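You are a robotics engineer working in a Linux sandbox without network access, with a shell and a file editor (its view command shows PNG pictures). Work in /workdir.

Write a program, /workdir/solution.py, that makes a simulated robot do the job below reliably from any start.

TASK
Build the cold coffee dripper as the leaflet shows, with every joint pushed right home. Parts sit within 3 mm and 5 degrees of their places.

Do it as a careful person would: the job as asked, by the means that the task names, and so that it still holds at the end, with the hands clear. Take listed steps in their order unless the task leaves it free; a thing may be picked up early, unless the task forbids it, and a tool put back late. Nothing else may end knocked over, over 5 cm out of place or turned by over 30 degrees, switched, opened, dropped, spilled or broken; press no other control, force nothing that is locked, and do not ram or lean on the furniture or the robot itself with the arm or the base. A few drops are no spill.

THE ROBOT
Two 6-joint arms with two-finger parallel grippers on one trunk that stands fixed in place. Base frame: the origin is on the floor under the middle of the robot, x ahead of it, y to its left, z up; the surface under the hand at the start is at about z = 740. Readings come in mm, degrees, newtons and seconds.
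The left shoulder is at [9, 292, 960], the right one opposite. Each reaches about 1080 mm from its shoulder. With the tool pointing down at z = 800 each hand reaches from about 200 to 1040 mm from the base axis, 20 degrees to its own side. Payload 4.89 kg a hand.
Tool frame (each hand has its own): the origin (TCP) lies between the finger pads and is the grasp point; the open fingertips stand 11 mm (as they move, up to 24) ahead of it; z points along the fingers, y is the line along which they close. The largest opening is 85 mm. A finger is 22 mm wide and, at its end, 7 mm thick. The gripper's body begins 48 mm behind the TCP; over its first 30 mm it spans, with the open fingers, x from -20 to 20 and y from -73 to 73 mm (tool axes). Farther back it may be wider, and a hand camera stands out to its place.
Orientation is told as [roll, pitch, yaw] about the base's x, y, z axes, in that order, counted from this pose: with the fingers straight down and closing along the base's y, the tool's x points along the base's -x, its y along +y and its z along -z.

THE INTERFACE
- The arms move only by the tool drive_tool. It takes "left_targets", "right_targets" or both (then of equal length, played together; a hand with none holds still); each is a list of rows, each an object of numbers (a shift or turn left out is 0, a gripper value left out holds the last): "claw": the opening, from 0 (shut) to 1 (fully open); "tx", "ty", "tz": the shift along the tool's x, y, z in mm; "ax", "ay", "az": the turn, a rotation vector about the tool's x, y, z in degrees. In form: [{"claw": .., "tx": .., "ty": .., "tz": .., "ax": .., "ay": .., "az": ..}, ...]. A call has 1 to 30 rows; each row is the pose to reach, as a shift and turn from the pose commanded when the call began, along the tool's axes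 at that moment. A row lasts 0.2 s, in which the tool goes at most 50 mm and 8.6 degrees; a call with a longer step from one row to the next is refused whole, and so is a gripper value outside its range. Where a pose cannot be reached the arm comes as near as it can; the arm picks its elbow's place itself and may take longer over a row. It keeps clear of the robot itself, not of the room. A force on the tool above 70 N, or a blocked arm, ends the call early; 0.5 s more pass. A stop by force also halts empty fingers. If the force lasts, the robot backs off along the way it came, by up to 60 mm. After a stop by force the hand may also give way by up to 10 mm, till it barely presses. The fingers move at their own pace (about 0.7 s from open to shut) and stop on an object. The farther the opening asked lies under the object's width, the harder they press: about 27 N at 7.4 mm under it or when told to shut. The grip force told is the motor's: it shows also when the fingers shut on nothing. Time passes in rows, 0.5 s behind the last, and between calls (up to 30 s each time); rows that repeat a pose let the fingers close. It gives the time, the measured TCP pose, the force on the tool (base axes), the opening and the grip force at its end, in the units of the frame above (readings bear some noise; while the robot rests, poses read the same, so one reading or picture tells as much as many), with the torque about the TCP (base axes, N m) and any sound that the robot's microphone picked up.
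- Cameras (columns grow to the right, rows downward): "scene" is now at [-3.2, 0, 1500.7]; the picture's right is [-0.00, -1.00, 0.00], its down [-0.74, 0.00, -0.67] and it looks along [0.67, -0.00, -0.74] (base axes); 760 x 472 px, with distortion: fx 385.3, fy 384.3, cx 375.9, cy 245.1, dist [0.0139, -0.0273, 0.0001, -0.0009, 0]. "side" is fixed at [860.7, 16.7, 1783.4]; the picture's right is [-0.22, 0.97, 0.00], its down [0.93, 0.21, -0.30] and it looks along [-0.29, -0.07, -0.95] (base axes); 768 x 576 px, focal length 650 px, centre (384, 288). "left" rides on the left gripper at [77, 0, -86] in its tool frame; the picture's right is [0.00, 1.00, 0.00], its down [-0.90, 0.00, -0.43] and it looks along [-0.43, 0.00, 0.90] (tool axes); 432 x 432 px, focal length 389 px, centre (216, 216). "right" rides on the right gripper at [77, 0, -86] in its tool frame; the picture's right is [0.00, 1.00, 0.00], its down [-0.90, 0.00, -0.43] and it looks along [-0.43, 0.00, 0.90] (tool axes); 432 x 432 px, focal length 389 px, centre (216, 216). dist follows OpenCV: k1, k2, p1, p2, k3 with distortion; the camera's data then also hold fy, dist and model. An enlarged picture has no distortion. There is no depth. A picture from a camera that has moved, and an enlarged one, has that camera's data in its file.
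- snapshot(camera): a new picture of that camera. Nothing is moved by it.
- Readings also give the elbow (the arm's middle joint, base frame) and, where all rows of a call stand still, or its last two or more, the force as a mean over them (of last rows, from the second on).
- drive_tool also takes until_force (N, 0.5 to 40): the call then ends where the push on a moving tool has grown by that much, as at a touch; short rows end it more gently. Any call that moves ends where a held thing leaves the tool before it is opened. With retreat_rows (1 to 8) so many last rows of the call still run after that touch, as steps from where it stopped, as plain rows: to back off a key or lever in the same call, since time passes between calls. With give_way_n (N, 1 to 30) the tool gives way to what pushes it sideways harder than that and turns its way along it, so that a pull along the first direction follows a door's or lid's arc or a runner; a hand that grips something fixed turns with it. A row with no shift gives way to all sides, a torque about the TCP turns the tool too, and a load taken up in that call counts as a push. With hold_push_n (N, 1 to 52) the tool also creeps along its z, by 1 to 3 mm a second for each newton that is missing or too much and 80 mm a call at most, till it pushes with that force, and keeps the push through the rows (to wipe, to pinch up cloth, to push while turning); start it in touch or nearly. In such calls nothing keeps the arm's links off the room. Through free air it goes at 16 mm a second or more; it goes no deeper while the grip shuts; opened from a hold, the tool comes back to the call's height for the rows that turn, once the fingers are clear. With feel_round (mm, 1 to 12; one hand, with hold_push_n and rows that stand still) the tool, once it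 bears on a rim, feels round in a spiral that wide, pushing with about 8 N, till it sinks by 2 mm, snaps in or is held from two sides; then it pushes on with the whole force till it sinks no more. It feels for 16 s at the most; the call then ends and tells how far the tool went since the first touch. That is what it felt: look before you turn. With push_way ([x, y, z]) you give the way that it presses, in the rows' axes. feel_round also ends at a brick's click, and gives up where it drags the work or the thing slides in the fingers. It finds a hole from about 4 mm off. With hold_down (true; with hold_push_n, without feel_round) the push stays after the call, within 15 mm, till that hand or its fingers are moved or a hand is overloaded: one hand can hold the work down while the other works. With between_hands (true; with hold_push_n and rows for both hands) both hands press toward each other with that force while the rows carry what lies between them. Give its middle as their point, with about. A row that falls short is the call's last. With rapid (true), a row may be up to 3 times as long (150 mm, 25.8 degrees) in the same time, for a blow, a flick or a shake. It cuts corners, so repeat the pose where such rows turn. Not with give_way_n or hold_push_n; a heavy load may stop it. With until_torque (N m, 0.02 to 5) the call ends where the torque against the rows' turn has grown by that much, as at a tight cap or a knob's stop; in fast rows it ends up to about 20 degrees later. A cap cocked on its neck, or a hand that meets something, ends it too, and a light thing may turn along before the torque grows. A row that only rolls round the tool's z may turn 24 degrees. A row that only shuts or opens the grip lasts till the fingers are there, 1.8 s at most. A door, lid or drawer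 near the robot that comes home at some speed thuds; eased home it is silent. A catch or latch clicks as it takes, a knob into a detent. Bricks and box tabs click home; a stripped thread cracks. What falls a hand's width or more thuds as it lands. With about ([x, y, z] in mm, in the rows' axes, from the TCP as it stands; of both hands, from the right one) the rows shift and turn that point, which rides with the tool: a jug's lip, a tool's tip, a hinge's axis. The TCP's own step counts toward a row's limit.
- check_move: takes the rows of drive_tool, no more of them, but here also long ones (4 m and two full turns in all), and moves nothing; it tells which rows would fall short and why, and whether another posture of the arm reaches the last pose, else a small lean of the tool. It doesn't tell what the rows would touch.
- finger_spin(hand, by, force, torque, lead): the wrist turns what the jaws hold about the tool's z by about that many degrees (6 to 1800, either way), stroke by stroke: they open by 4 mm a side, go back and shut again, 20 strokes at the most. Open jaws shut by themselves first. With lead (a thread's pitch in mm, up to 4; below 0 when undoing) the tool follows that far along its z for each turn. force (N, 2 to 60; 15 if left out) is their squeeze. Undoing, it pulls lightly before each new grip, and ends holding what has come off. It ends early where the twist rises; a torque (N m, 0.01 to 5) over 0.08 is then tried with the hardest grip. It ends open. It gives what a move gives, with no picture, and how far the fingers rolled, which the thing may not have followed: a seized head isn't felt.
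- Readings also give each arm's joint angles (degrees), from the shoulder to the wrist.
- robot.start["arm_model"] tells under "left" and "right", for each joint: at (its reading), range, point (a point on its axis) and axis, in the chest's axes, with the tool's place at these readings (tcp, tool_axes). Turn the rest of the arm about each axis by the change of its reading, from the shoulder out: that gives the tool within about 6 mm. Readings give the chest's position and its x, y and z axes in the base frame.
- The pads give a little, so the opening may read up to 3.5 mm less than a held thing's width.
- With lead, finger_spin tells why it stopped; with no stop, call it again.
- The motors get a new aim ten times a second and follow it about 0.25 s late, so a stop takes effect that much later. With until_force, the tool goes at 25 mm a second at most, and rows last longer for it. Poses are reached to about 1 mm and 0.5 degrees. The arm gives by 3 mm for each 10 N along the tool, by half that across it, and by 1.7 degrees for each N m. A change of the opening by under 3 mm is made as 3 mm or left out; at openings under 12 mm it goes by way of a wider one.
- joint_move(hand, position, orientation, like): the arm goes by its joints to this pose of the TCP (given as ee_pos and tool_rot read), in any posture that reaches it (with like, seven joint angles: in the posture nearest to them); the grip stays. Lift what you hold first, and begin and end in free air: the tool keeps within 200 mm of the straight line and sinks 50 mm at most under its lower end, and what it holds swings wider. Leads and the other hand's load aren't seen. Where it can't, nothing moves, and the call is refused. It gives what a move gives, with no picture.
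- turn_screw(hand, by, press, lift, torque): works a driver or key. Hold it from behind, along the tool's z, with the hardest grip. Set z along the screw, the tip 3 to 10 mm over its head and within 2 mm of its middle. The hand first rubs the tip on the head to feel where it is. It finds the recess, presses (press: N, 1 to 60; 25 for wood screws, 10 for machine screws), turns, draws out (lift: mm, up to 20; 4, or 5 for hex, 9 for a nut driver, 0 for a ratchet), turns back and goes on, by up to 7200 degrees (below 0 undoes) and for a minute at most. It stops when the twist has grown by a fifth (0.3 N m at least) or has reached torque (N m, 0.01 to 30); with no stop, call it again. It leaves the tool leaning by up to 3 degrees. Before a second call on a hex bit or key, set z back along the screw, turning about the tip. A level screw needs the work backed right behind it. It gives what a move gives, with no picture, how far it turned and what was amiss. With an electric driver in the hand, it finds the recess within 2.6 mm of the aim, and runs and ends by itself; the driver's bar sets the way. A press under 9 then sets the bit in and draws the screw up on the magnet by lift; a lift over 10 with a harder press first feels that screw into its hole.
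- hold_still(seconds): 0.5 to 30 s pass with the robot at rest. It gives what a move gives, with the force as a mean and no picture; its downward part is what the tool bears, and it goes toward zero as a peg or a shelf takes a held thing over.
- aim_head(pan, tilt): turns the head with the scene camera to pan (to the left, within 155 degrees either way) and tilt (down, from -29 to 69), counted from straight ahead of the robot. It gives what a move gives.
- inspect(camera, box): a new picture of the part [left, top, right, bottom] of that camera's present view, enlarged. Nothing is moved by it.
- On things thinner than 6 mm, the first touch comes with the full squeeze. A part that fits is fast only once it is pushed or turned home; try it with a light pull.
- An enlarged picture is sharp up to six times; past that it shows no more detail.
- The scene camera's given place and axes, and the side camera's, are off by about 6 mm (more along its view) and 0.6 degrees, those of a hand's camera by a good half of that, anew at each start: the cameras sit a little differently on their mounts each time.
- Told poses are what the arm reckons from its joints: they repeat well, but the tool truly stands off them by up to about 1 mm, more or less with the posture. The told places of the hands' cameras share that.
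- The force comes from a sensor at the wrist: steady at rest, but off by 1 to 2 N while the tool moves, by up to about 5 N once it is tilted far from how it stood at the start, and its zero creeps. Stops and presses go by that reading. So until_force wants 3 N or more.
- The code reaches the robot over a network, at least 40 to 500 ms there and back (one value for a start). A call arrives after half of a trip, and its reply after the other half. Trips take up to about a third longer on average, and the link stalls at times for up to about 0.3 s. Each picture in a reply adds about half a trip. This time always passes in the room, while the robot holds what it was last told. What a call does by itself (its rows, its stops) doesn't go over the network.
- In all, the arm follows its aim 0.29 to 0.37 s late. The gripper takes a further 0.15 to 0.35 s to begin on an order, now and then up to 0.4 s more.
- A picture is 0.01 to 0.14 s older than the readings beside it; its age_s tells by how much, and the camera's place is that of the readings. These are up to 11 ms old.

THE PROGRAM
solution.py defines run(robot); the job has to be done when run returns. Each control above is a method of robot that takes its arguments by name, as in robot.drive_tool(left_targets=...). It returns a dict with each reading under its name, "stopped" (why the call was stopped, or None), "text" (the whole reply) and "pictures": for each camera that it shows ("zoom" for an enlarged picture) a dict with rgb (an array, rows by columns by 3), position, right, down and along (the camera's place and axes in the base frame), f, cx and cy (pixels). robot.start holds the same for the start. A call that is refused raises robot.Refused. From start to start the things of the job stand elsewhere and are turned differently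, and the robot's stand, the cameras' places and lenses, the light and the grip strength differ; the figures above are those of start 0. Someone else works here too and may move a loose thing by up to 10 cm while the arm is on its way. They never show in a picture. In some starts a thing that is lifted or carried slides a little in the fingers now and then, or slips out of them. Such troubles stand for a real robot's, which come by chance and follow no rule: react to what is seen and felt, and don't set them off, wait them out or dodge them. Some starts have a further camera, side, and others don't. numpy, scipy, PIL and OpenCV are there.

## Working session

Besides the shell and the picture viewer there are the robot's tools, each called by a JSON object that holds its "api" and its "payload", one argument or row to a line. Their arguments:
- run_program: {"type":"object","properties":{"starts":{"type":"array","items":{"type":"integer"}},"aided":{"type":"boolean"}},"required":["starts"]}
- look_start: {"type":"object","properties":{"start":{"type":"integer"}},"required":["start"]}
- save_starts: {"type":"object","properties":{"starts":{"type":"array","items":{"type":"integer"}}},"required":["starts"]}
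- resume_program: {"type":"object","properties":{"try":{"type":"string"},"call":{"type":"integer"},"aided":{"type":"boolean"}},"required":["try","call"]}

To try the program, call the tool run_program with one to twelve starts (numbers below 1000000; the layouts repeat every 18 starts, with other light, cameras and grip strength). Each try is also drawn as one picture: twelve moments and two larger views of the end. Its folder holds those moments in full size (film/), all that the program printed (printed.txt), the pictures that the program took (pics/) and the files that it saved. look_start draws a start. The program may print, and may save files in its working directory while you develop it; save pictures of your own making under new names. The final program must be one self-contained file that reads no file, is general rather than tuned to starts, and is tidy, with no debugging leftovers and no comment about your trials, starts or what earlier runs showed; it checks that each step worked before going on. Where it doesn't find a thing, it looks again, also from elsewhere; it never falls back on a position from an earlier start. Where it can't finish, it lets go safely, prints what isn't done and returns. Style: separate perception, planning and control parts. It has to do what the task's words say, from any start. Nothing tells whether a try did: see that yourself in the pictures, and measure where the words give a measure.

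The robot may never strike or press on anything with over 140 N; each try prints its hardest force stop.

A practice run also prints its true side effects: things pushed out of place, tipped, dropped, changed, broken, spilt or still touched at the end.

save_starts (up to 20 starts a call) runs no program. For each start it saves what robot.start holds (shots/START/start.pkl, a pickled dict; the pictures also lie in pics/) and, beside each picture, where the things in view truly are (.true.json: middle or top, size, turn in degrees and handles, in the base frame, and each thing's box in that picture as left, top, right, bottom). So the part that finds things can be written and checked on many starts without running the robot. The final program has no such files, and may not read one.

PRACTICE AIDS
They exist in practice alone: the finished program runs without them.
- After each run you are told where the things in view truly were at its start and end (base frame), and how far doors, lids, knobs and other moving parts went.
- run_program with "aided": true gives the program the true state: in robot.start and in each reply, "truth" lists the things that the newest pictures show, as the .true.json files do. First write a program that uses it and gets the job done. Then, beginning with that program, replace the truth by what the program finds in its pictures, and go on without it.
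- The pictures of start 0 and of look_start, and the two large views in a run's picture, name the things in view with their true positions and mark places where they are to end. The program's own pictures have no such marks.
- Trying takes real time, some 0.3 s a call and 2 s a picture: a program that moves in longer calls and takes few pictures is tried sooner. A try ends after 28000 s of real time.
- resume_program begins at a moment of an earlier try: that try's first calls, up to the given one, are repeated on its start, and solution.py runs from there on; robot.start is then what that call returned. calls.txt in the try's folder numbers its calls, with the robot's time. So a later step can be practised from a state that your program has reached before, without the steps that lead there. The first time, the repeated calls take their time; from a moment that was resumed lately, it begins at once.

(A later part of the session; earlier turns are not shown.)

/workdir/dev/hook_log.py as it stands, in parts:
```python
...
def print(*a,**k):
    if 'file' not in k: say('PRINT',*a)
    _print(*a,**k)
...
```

View /workdir/runs/035_start138/film.png

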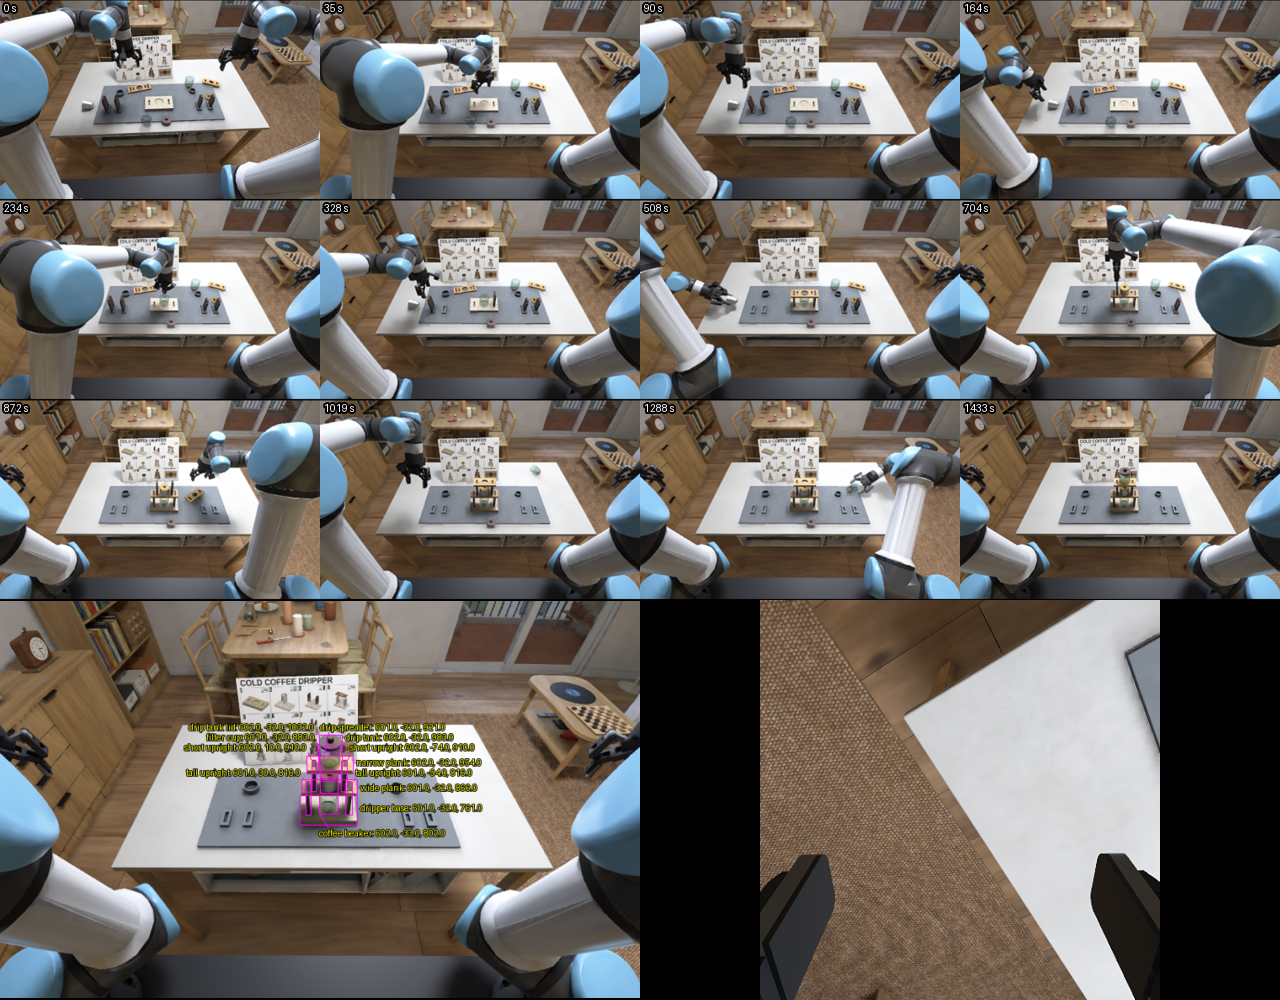

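{"api": "run_program", "payload": {
  "starts": [163,164,165,166,167,168,169,170,171]
}}

```text
start 163: the program ran to its end; ended at 1070 s after 500 calls; force stops 0; side effects: none; picture: runs/036_start163/film.png
truly, at the start (base frame, mm): dripper base middle [543.0, 97.0, 761.0], turned -89.0 degrees; coffee beaker middle [441.0, 155.0, 786.0], turned 18.0 degrees; tall upright middle [511.0, 346.0, 807.0], turned -89.0 degrees; tall upright middle [510.0, 416.0, 807.0], turned -89.0 degrees; wide plank middle [637.0, 283.0, 756.0], turned 146.0 degrees; short upright middle [516.0, -154.0, 801.0], turned -89.0 degrees; short upright middle [516.0, -224.0, 801.0], turned -89.0 degrees; narrow plank middle [640.0, -55.0, 756.0], turned 179.0 degrees; filter cup middle [693.0, 439.0, 775.0], turned 154.0 degrees; drip spreader middle [636.0, -224.0, 762.0], turned -108.0 degrees; drip tank middle [707.0, -147.0, 792.0], turned -96.0 degrees; drip tank lid middle [408.0, -113.0, 762.0], turned -82.0 degrees; coffee dripper leaflet middle [892.0, 166.0, 873.0], turned -94.0 degrees; coffee dripper parts board middle [573.0, 97.0, 756.0], turned -89.0 degrees
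truly, at the end (base frame, mm): dripper base middle [544.0, 97.0, 761.0], turned -89.0 degrees; coffee beaker middle [544.0, 97.0, 802.0], turned 11.0 degrees; tall upright middle [545.0, 35.0, 816.0], turned -89.0 degrees; tall upright middle [543.0, 159.0, 816.0], turned -89.0 degrees; wide plank middle [544.0, 97.0, 866.0], turned 91.0 degrees; short upright middle [544.0, 139.0, 910.0], turned -89.0 degrees; short upright middle [545.0, 55.0, 910.0], turned -89.0 degrees; narrow plank middle [545.0, 97.0, 954.0], turned -89.0 degrees; filter cup middle [544.0, 97.0, 883.0], turned 35.0 degrees; drip spreader middle [545.0, 97.0, 921.0], turned -72.0 degrees; drip tank middle [545.0, 97.0, 983.0], turned -64.0 degrees; drip tank lid middle [545.0, 97.0, 1032.0], turned -126.0 degrees
The dripper is built.

start 164: the program ran to its end; ended at 1244 s after 606 calls; force stops 0; side effects: none; picture: runs/036_start164/film.png
truly, at the start (base frame, mm): dripper base middle [543.0, -59.0, 761.0], turned -89.0 degrees; coffee beaker middle [394.0, 142.0, 783.0], turned 124.0 degrees; tall upright middle [507.0, 190.0, 807.0], turned -89.0 degrees; tall upright middle [506.0, 260.0, 807.0], turned -89.0 degrees; wide plank middle [717.0, 70.0, 756.0], turned 99.0 degrees; short upright middle [519.0, -310.0, 801.0], turned -89.0 degrees; short upright middle [520.0, -380.0, 801.0], turned -89.0 degrees; narrow plank middle [692.0, -125.0, 756.0], turned -75.0 degrees; filter cup middle [526.0, 327.0, 782.0], turned -115.0 degrees; drip spreader middle [725.0, -305.0, 762.0], turned 88.0 degrees; drip tank middle [604.0, -268.0, 792.0], turned 145.0 degrees; drip tank lid middle [405.0, -224.0, 760.0], turned -16.0 degrees; coffee dripper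 leaflet middle [903.0, -6.0, 873.0], turned -81.0 degrees; coffee dripper parts board middle [573.0, -59.0, 756.0], turned -89.0 degrees
truly, at the end (base frame, mm): dripper base middle [544.0, -60.0, 761.0], turned -89.0 degrees; coffee beaker middle [544.0, -60.0, 802.0], turned 126.0 degrees; tall upright middle [546.0, -121.0, 816.0], turned -89.0 degrees; tall upright middle [543.0, 3.0, 816.0], turned -89.0 degrees; wide plank middle [544.0, -59.0, 866.0], turned 91.0 degrees; short upright middle [544.0, -17.0, 910.0], turned -89.0 degrees; short upright middle [546.0, -101.0, 910.0], turned -89.0 degrees; narrow plank middle [545.0, -59.0, 954.0], turned -89.0 degrees; filter cup middle [545.0, -59.0, 883.0], turned -158.0 degrees; drip spreader middle [545.0, -59.0, 921.0], turned 115.0 degrees; drip tank middle [545.0, -59.0, 983.0], turned 167.0 degrees; drip tank lid middle [545.0, -59.0, 1032.0], turned -1.0 degrees
Trouble with the filter cup: it slipped out of the fingers.
Trouble with the filter cup: it slipped out of the fingers.
Trouble with the filter cup: it slipped out of the fingers.
The dripper is built.

start 165: the program ran to its end; ended at 1360 s after 553 calls; force stops 0; side effects: none; picture: runs/036_start165/film.png
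truly, at the start (base frame, mm): dripper base middle [649.0, -3.0, 761.0], turned -94.0 degrees; coffee beaker middle [626.0, 193.0, 786.0], turned -16.0 degrees; tall upright middle [635.0, 248.0, 807.0], turned -94.0 degrees; tall upright middle [639.0, 318.0, 807.0], turned -94.0 degrees; wide plank middle [783.0, 143.0, 756.0], turned -74.0 degrees; short upright middle [604.0, -251.0, 801.0], turned -94.0 degrees; short upright middle [600.0, -321.0, 801.0], turned -94.0 degrees; narrow plank middle [786.0, -72.0, 756.0], turned 146.0 degrees; filter cup middle [546.0, 279.0, 782.0], turned 29.0 degrees; drip spreader middle [815.0, -235.0, 762.0], turned 127.0 degrees; drip tank middle [811.0, -320.0, 792.0], turned 2.0 degrees; drip tank lid middle [503.0, -124.0, 761.0], turned -144.0 degrees; coffee dripper parts board middle [679.0, -5.0, 756.0], turned -94.0 degrees; coffee dripper leaflet middle [982.0, 29.0, 873.0], turned -91.0 degrees
truly, at the end (base frame, mm): dripper base middle [650.0, -4.0, 761.0], turned -93.0 degrees; coffee beaker middle [651.0, -4.0, 802.0], turned -28.0 degrees; tall upright middle [647.0, -65.0, 816.0], turned -94.0 degrees; tall upright middle [654.0, 58.0, 816.0], turned -94.0 degrees; wide plank middle [651.0, -3.0, 866.0], turned -94.0 degrees; short upright middle [653.0, 39.0, 910.0], turned -93.0 degrees; short upright middle [648.0, -45.0, 910.0], turned -94.0 degrees; narrow plank middle [651.0, -3.0, 954.0], turned 86.0 degrees; filter cup middle [651.0, -3.0, 883.0], turned 0.0 degrees; drip spreader middle [651.0, -3.0, 921.0], turned 154.0 degrees; drip tank middle [651.0, -3.0, 983.0], turned 30.0 degrees; drip tank lid middle [651.0, -3.0, 1032.0], turned -143.0 degrees
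Trouble with the narrow plank: it slipped out of the fingers.
The dripper is built.

start 166: the program ran to its end; ended at 1027 s after 520 calls; force stops 0; side effects: none; picture: runs/036_start166/film.png
truly, at the start (base frame, mm): dripper base middle [541.0, 50.0, 761.0], turned -88.0 degrees; coffee beaker middle [432.0, 44.0, 786.0], turned 4.0 degrees; tall upright middle [502.0, 298.0, 807.0], turned -88.0 degrees; tall upright middle [499.0, 368.0, 807.0], turned -88.0 degrees; wide plank middle [475.0, 230.0, 756.0], turned 168.0 degrees; short upright middle [519.0, -201.0, 801.0], turned -88.0 degrees; short upright middle [522.0, -271.0, 801.0], turned -88.0 degrees; narrow plank middle [690.0, -37.0, 756.0], turned 167.0 degrees; filter cup middle [741.0, 311.0, 769.0], turned 87.0 degrees; drip spreader middle [446.0, -251.0, 762.0], turned -46.0 degrees; drip tank middle [557.0, -151.0, 778.0], turned 73.0 degrees; drip tank lid middle [674.0, -294.0, 763.0], turned -1.0 degrees; coffee dripper parts board middle [571.0, 51.0, 756.0], turned -88.0 degrees
truly, at the end (base frame, mm): dripper base middle [541.0, 49.0, 761.0], turned -88.0 degrees; coffee beaker middle [542.0, 49.0, 802.0], turned 6.0 degrees; tall upright middle [544.0, -12.0, 816.0], turned -88.0 degrees; tall upright middle [539.0, 112.0, 816.0], turned -88.0 degrees; wide plank middle [542.0, 50.0, 866.0], turned 92.0 degrees; short upright middle [540.0, 92.0, 910.0], turned -88.0 degrees; short upright middle [543.0, 8.0, 910.0], turned -88.0 degrees; narrow plank middle [542.0, 50.0, 954.0], turned 92.0 degrees; filter cup middle [541.0, 50.0, 883.0], turned 107.0 degrees; drip spreader middle [542.0, 50.0, 921.0], turned -21.0 degrees; drip tank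 middle [542.0, 51.0, 983.0], turned -24.0 degrees; drip tank lid middle [542.0, 51.0, 1032.0], turned 36.0 degrees
The dripper is built.

start 167: the program ran to its end; ended at 1091 s after 511 calls; force stops 0; side effects: none; picture: runs/036_start167/film.png
truly, at the start (base frame, mm): dripper base middle [696.0, 85.0, 761.0], turned -93.0 degrees; coffee beaker middle [572.0, 49.0, 786.0], turned 168.0 degrees; tall upright middle [680.0, 336.0, 807.0], turned -93.0 degrees; tall upright middle [684.0, 406.0, 807.0], turned -93.0 degrees; wide plank middle [860.0, 242.0, 756.0], turned 75.0 degrees; short upright middle [652.0, -163.0, 801.0], turned -93.0 degrees; short upright middle [648.0, -233.0, 801.0], turned -93.0 degrees; narrow plank middle [828.0, -12.0, 756.0], turned 140.0 degrees; filter cup middle [754.0, 393.0, 782.0], turned -102.0 degrees; drip spreader middle [732.0, -232.0, 762.0], turned 60.0 degrees; drip tank middle [840.0, -160.0, 792.0], turned 146.0 degrees; drip tank lid middle [863.0, 102.0, 763.0], turned 151.0 degrees; coffee dripper parts board middle [726.0, 83.0, 756.0], turned -93.0 degrees
truly, at the end (base frame, mm): dripper base middle [697.0, 85.0, 761.0], turned -93.0 degrees; coffee beaker middle [697.0, 84.0, 802.0], turned 177.0 degrees; tall upright middle [693.0, 23.0, 816.0], turned -93.0 degrees; tall upright middle [700.0, 146.0, 816.0], turned -93.0 degrees; wide plank middle [697.0, 84.0, 866.0], turned 87.0 degrees; short upright middle [700.0, 126.0, 910.0], turned -93.0 degrees; short upright middle [695.0, 42.0, 910.0], turned -93.0 degrees; narrow plank middle [698.0, 84.0, 954.0], turned 87.0 degrees; filter cup middle [698.0, 84.0, 883.0], turned -123.0 degrees; drip spreader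 middle [698.0, 84.0, 921.0], turned 85.0 degrees; drip tank middle [698.0, 84.0, 983.0], turned 162.0 degrees; drip tank lid middle [698.0, 84.0, 1032.0], turned 146.0 degrees
The dripper is built.

start 168: the program ran to its end; ended at 1076 s after 521 calls; force stops 0; side effects: none; picture: runs/036_start168/film.png
truly, at the start (base frame, mm): dripper base middle [485.0, -97.0, 761.0], turned -87.0 degrees; coffee beaker middle [396.0, 58.0, 786.0], turned -81.0 degrees; tall upright middle [443.0, 151.0, 807.0], turned -87.0 degrees; tall upright middle [440.0, 221.0, 807.0], turned -87.0 degrees; wide plank middle [620.0, 27.0, 756.0], turned -92.0 degrees; short upright middle [466.0, -348.0, 801.0], turned -87.0 degrees; short upright middle [469.0, -418.0, 801.0], turned -87.0 degrees; narrow plank middle [474.0, -251.0, 756.0], turned 178.0 degrees; filter cup middle [521.0, 182.0, 782.0], turned -12.0 degrees; drip spreader middle [682.0, -431.0, 762.0], turned 146.0 degrees; drip tank middle [401.0, -348.0, 792.0], turned -88.0 degrees; drip tank lid middle [367.0, -105.0, 763.0], turned -2.0 degrees; coffee dripper parts board middle [515.0, -96.0, 756.0], turned -87.0 degrees; coffee dripper leaflet middle [844.0, -19.0, 873.0], turned -100.0 degrees
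truly, at the end (base frame, mm): dripper base middle [485.0, -97.0, 761.0], turned -87.0 degrees; coffee beaker middle [486.0, -97.0, 802.0], turned -91.0 degrees; tall upright middle [488.0, -159.0, 816.0], turned -87.0 degrees; tall upright middle [483.0, -35.0, 816.0], turned -87.0 degrees; wide plank middle [486.0, -96.0, 866.0], turned -87.0 degrees; short upright middle [484.0, -54.0, 910.0], turned -87.0 degrees; short upright middle [488.0, -138.0, 910.0], turned -87.0 degrees; narrow plank middle [486.0, -96.0, 954.0], turned -87.0 degrees; filter cup middle [486.0, -97.0, 883.0], turned -32.0 degrees; drip spreader middle [486.0, -97.0, 921.0], turned -180.0 degrees; drip tank middle [487.0, -96.0, 983.0], turned -62.0 degrees; drip tank lid middle [487.0, -96.0, 1032.0], turned -1.0 degrees
The dripper is built.

start 169: the program ran to its end; ended at 1258 s after 549 calls; force stops 0; side effects: none; picture: runs/036_start169/film.png
truly, at the start (base frame, mm): dripper base middle [585.0, -43.0, 761.0], turned -90.0 degrees; coffee beaker middle [584.0, 136.0, 786.0], turned -139.0 degrees; tall upright middle [554.0, 207.0, 807.0], turned -90.0 degrees; tall upright middle [553.0, 277.0, 807.0], turned -90.0 degrees; wide plank middle [718.0, 8.0, 756.0], turned -109.0 degrees; short upright middle [557.0, -293.0, 801.0], turned -90.0 degrees; short upright middle [558.0, -363.0, 801.0], turned -90.0 degrees; narrow plank middle [736.0, -165.0, 756.0], turned -21.0 degrees; filter cup middle [536.0, 416.0, 765.0], turned -177.0 degrees; drip spreader middle [743.0, -378.0, 762.0], turned 104.0 degrees; drip tank middle [743.0, -296.0, 792.0], turned 1.0 degrees; drip tank lid middle [558.0, -216.0, 763.0], turned -48.0 degrees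; coffee dripper parts board middle [615.0, -43.0, 756.0], turned -90.0 degrees
truly, at the end (base frame, mm): dripper base middle [586.0, -43.0, 761.0], turned -90.0 degrees; coffee beaker middle [587.0, -43.0, 802.0], turned -153.0 degrees; tall upright middle [587.0, -105.0, 816.0], turned -90.0 degrees; tall upright middle [586.0, 19.0, 816.0], turned -90.0 degrees; wide plank middle [587.0, -42.0, 866.0], turned -90.0 degrees; short upright middle [587.0, 0.0, 910.0], turned -89.0 degrees; short upright middle [587.0, -84.0, 910.0], turned -90.0 degrees; narrow plank middle [587.0, -42.0, 954.0], turned -90.0 degrees; filter cup middle [587.0, -42.0, 883.0], turned 138.0 degrees; drip spreader middle [587.0, -42.0, 921.0], turned 137.0 degrees; drip tank middle [587.0, -42.0, 983.0], turned 26.0 degrees; drip tank lid middle [587.0, -42.0, 1032.0], turned -36.0 degrees
Trouble with the filter cup: it slipped out of the fingers.
Trouble with the filter cup: the left hand did not arrive (stopped in row 3 (left hand): the held thing left the tool; the commanded pose is now the measured one).
Trouble with the lid: it is not between the fingers.
The dripper is built.

start 170: the program ran to its end; ended at 1201 s after 571 calls; force stops 0; side effects: none; picture: runs/036_start170/film.png
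truly, at the start (base frame, mm): dripper base middle [597.0, 71.0, 761.0], turned -92.0 degrees; coffee beaker middle [578.0, 260.0, 786.0], turned 148.0 degrees; tall upright middle [575.0, 321.0, 807.0], turned -92.0 degrees; tall upright middle [576.0, 392.0, 807.0], turned -91.0 degrees; wide plank middle [725.0, 167.0, 756.0], turned -92.0 degrees; short upright middle [560.0, -178.0, 801.0], turned -92.0 degrees; short upright middle [558.0, -248.0, 801.0], turned -92.0 degrees; narrow plank middle [728.0, -61.0, 756.0], turned 24.0 degrees; filter cup middle [638.0, 364.0, 779.0], turned -138.0 degrees; drip spreader middle [467.0, -163.0, 762.0], turned -115.0 degrees; drip tank middle [739.0, -247.0, 792.0], turned 33.0 degrees; drip tank lid middle [459.0, 78.0, 761.0], turned 166.0 degrees; coffee dripper parts board middle [627.0, 70.0, 756.0], turned -92.0 degrees; coffee dripper leaflet middle [948.0, 70.0, 873.0], turned -98.0 degrees
truly, at the end (base frame, mm): dripper base middle [598.0, 71.0, 761.0], turned -92.0 degrees; coffee beaker middle [599.0, 70.0, 802.0], turned 139.0 degrees; tall upright middle [597.0, 9.0, 816.0], turned -92.0 degrees; tall upright middle [600.0, 133.0, 816.0], turned -92.0 degrees; wide plank middle [599.0, 71.0, 866.0], turned -92.0 degrees; short upright middle [600.0, 113.0, 910.0], turned -91.0 degrees; short upright middle [598.0, 29.0, 910.0], turned -91.0 degrees; narrow plank middle [599.0, 71.0, 954.0], turned 89.0 degrees; filter cup middle [599.0, 71.0, 883.0], turned 177.0 degrees; drip spreader middle [599.0, 71.0, 921.0], turned -105.0 degrees; drip tank middle [599.0, 71.0, 983.0], turned 62.0 degrees; drip tank lid middle [599.0, 71.0, 1032.0], turned -179.0 degrees
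Trouble with the filter cup: it slipped out of the fingers.
The dripper is built.

start 171: the program ran to its end; ended at 1201 s after 552 calls; force stops 0; side effects: none; picture: runs/036_start171/film.png
truly, at the start (base frame, mm): dripper base middle [640.0, 64.0, 761.0], turned -88.0 degrees; coffee beaker middle [543.0, 246.0, 786.0], turned 79.0 degrees; tall upright middle [601.0, 313.0, 807.0], turned -88.0 degrees; tall upright middle [599.0, 383.0, 807.0], turned -88.0 degrees; wide plank middle [761.0, 169.0, 756.0], turned -88.0 degrees; short upright middle [618.0, -186.0, 801.0], turned -88.0 degrees; short upright middle [620.0, -256.0, 801.0], turned -88.0 degrees; narrow plank middle [506.0, -75.0, 754.0], turned -87.0 degrees; filter cup middle [708.0, 389.0, 782.0], turned 163.0 degrees; drip spreader middle [796.0, -174.0, 762.0], turned 59.0 degrees; drip tank middle [653.0, -123.0, 778.0], turned -113.0 degrees; drip tank lid middle [789.0, 2.0, 763.0], turned -109.0 degrees; coffee dripper parts board middle [669.0, 65.0, 756.0], turned -88.0 degrees
truly, at the end (base frame, mm): dripper base middle [640.0, 64.0, 761.0], turned -88.0 degrees; coffee beaker middle [641.0, 64.0, 802.0], turned 65.0 degrees; tall upright middle [643.0, 3.0, 816.0], turned -88.0 degrees; tall upright middle [638.0, 126.0, 816.0], turned -88.0 degrees; wide plank middle [641.0, 65.0, 866.0], turned -88.0 degrees; short upright middle [639.0, 107.0, 910.0], turned -88.0 degrees; short upright middle [642.0, 23.0, 910.0], turned -88.0 degrees; narrow plank middle [641.0, 65.0, 954.0], turned -88.0 degrees; filter cup middle [641.0, 65.0, 883.0], turned 141.0 degrees; drip spreader middle [641.0, 65.0, 921.0], turned 87.0 degrees; drip tank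 middle [641.0, 65.0, 983.0], turned 171.0 degrees; drip tank lid middle [641.0, 65.0, 1032.0], turned -101.0 degrees
Trouble with the spreader: it is not between the fingers.
The dripper is built.
```

```bash
cd /workdir && for d in runs/035_start* runs/036_start*; do cmp -s solution.py $d/solution.py && echo -n "same " || echo -n "DIFFERENT($d) "; done; echo; python3 -c "import ast;ast.parse(open('solution.py').read());print('parses')"; echo "long lines: $(awk 'length>120' solution.py | wc -l)"; grep -n "note(\|DBG\|pickle\|open(\|truth" solution.py; grep -n "^import\|^from" solution.py; echo; grep -H Trouble runs/035_start*/printed.txt runs/036_start*/printed.txt | cut -c1-150; echo; grep -l "The dripper is built" runs/035_start*/printed.txt runs/036_start*/printed.txt | wc -l
```

```text
same same same same same same same same same same same same same same same same same same 
parses
long lines: 0
10:from dataclasses import dataclass
11:from functools import cached_property
12:from itertools import product
14:import cv2
15:import numpy as np
16:from scipy.spatial.transform import Rotation

runs/035_start137/printed.txt:Trouble with the spreader: it is not between the fingers.
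runs/035_start138/printed.txt:Trouble with the narrow plank: it slipped out of the fingers.
runs/035_start138/printed.txt:Trouble with the tank: it slipped out of the fingers.
runs/035_start138/printed.txt:Trouble with the tank: the right hand did not arrive (stopped in row 3 (right hand): the held thing left the tool; the c
runs/035_start140/printed.txt:Trouble with the right short upright: it slipped out of the fingers.
runs/035_start141/printed.txt:Trouble with the spreader: it slipped out of the fingers.
runs/036_start164/printed.txt:Trouble with the filter cup: it slipped out of the fingers.
runs/036_start164/printed.txt:Trouble with the filter cup: it slipped out of the fingers.
runs/036_start164/printed.txt:Trouble with the filter cup: it slipped out of the fingers.
runs/036_start165/printed.txt:Trouble with the narrow plank: it slipped out of the fingers.
runs/036_start169/printed.txt:Trouble with the filter cup: it slipped out of the fingers.
runs/036_start169/printed.txt:Trouble with the filter cup: the left hand did not arrive (stopped in row 3 (left hand): the held thing left the tool; t
runs/036_start169/printed.txt:Trouble with the lid: it is not between the fingers.
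runs/036_start170/printed.txt:Trouble with the filter cup: it slipped out of the fingers.
runs/036_start171/printed.txt:Trouble with the spreader: it is not between the fingers.

18
```

View /workdir/runs/036_start169/film.png

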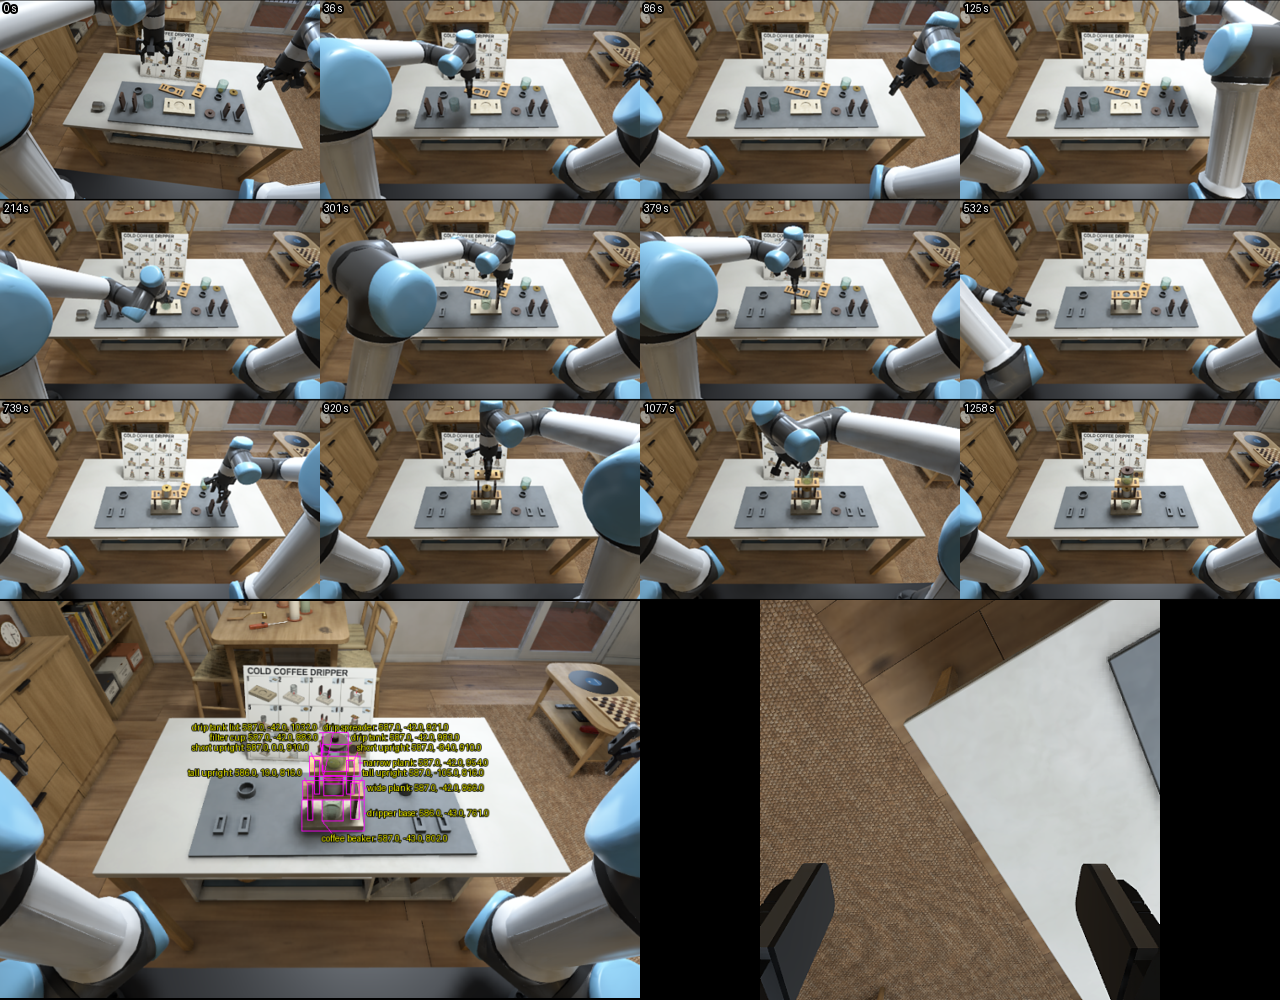

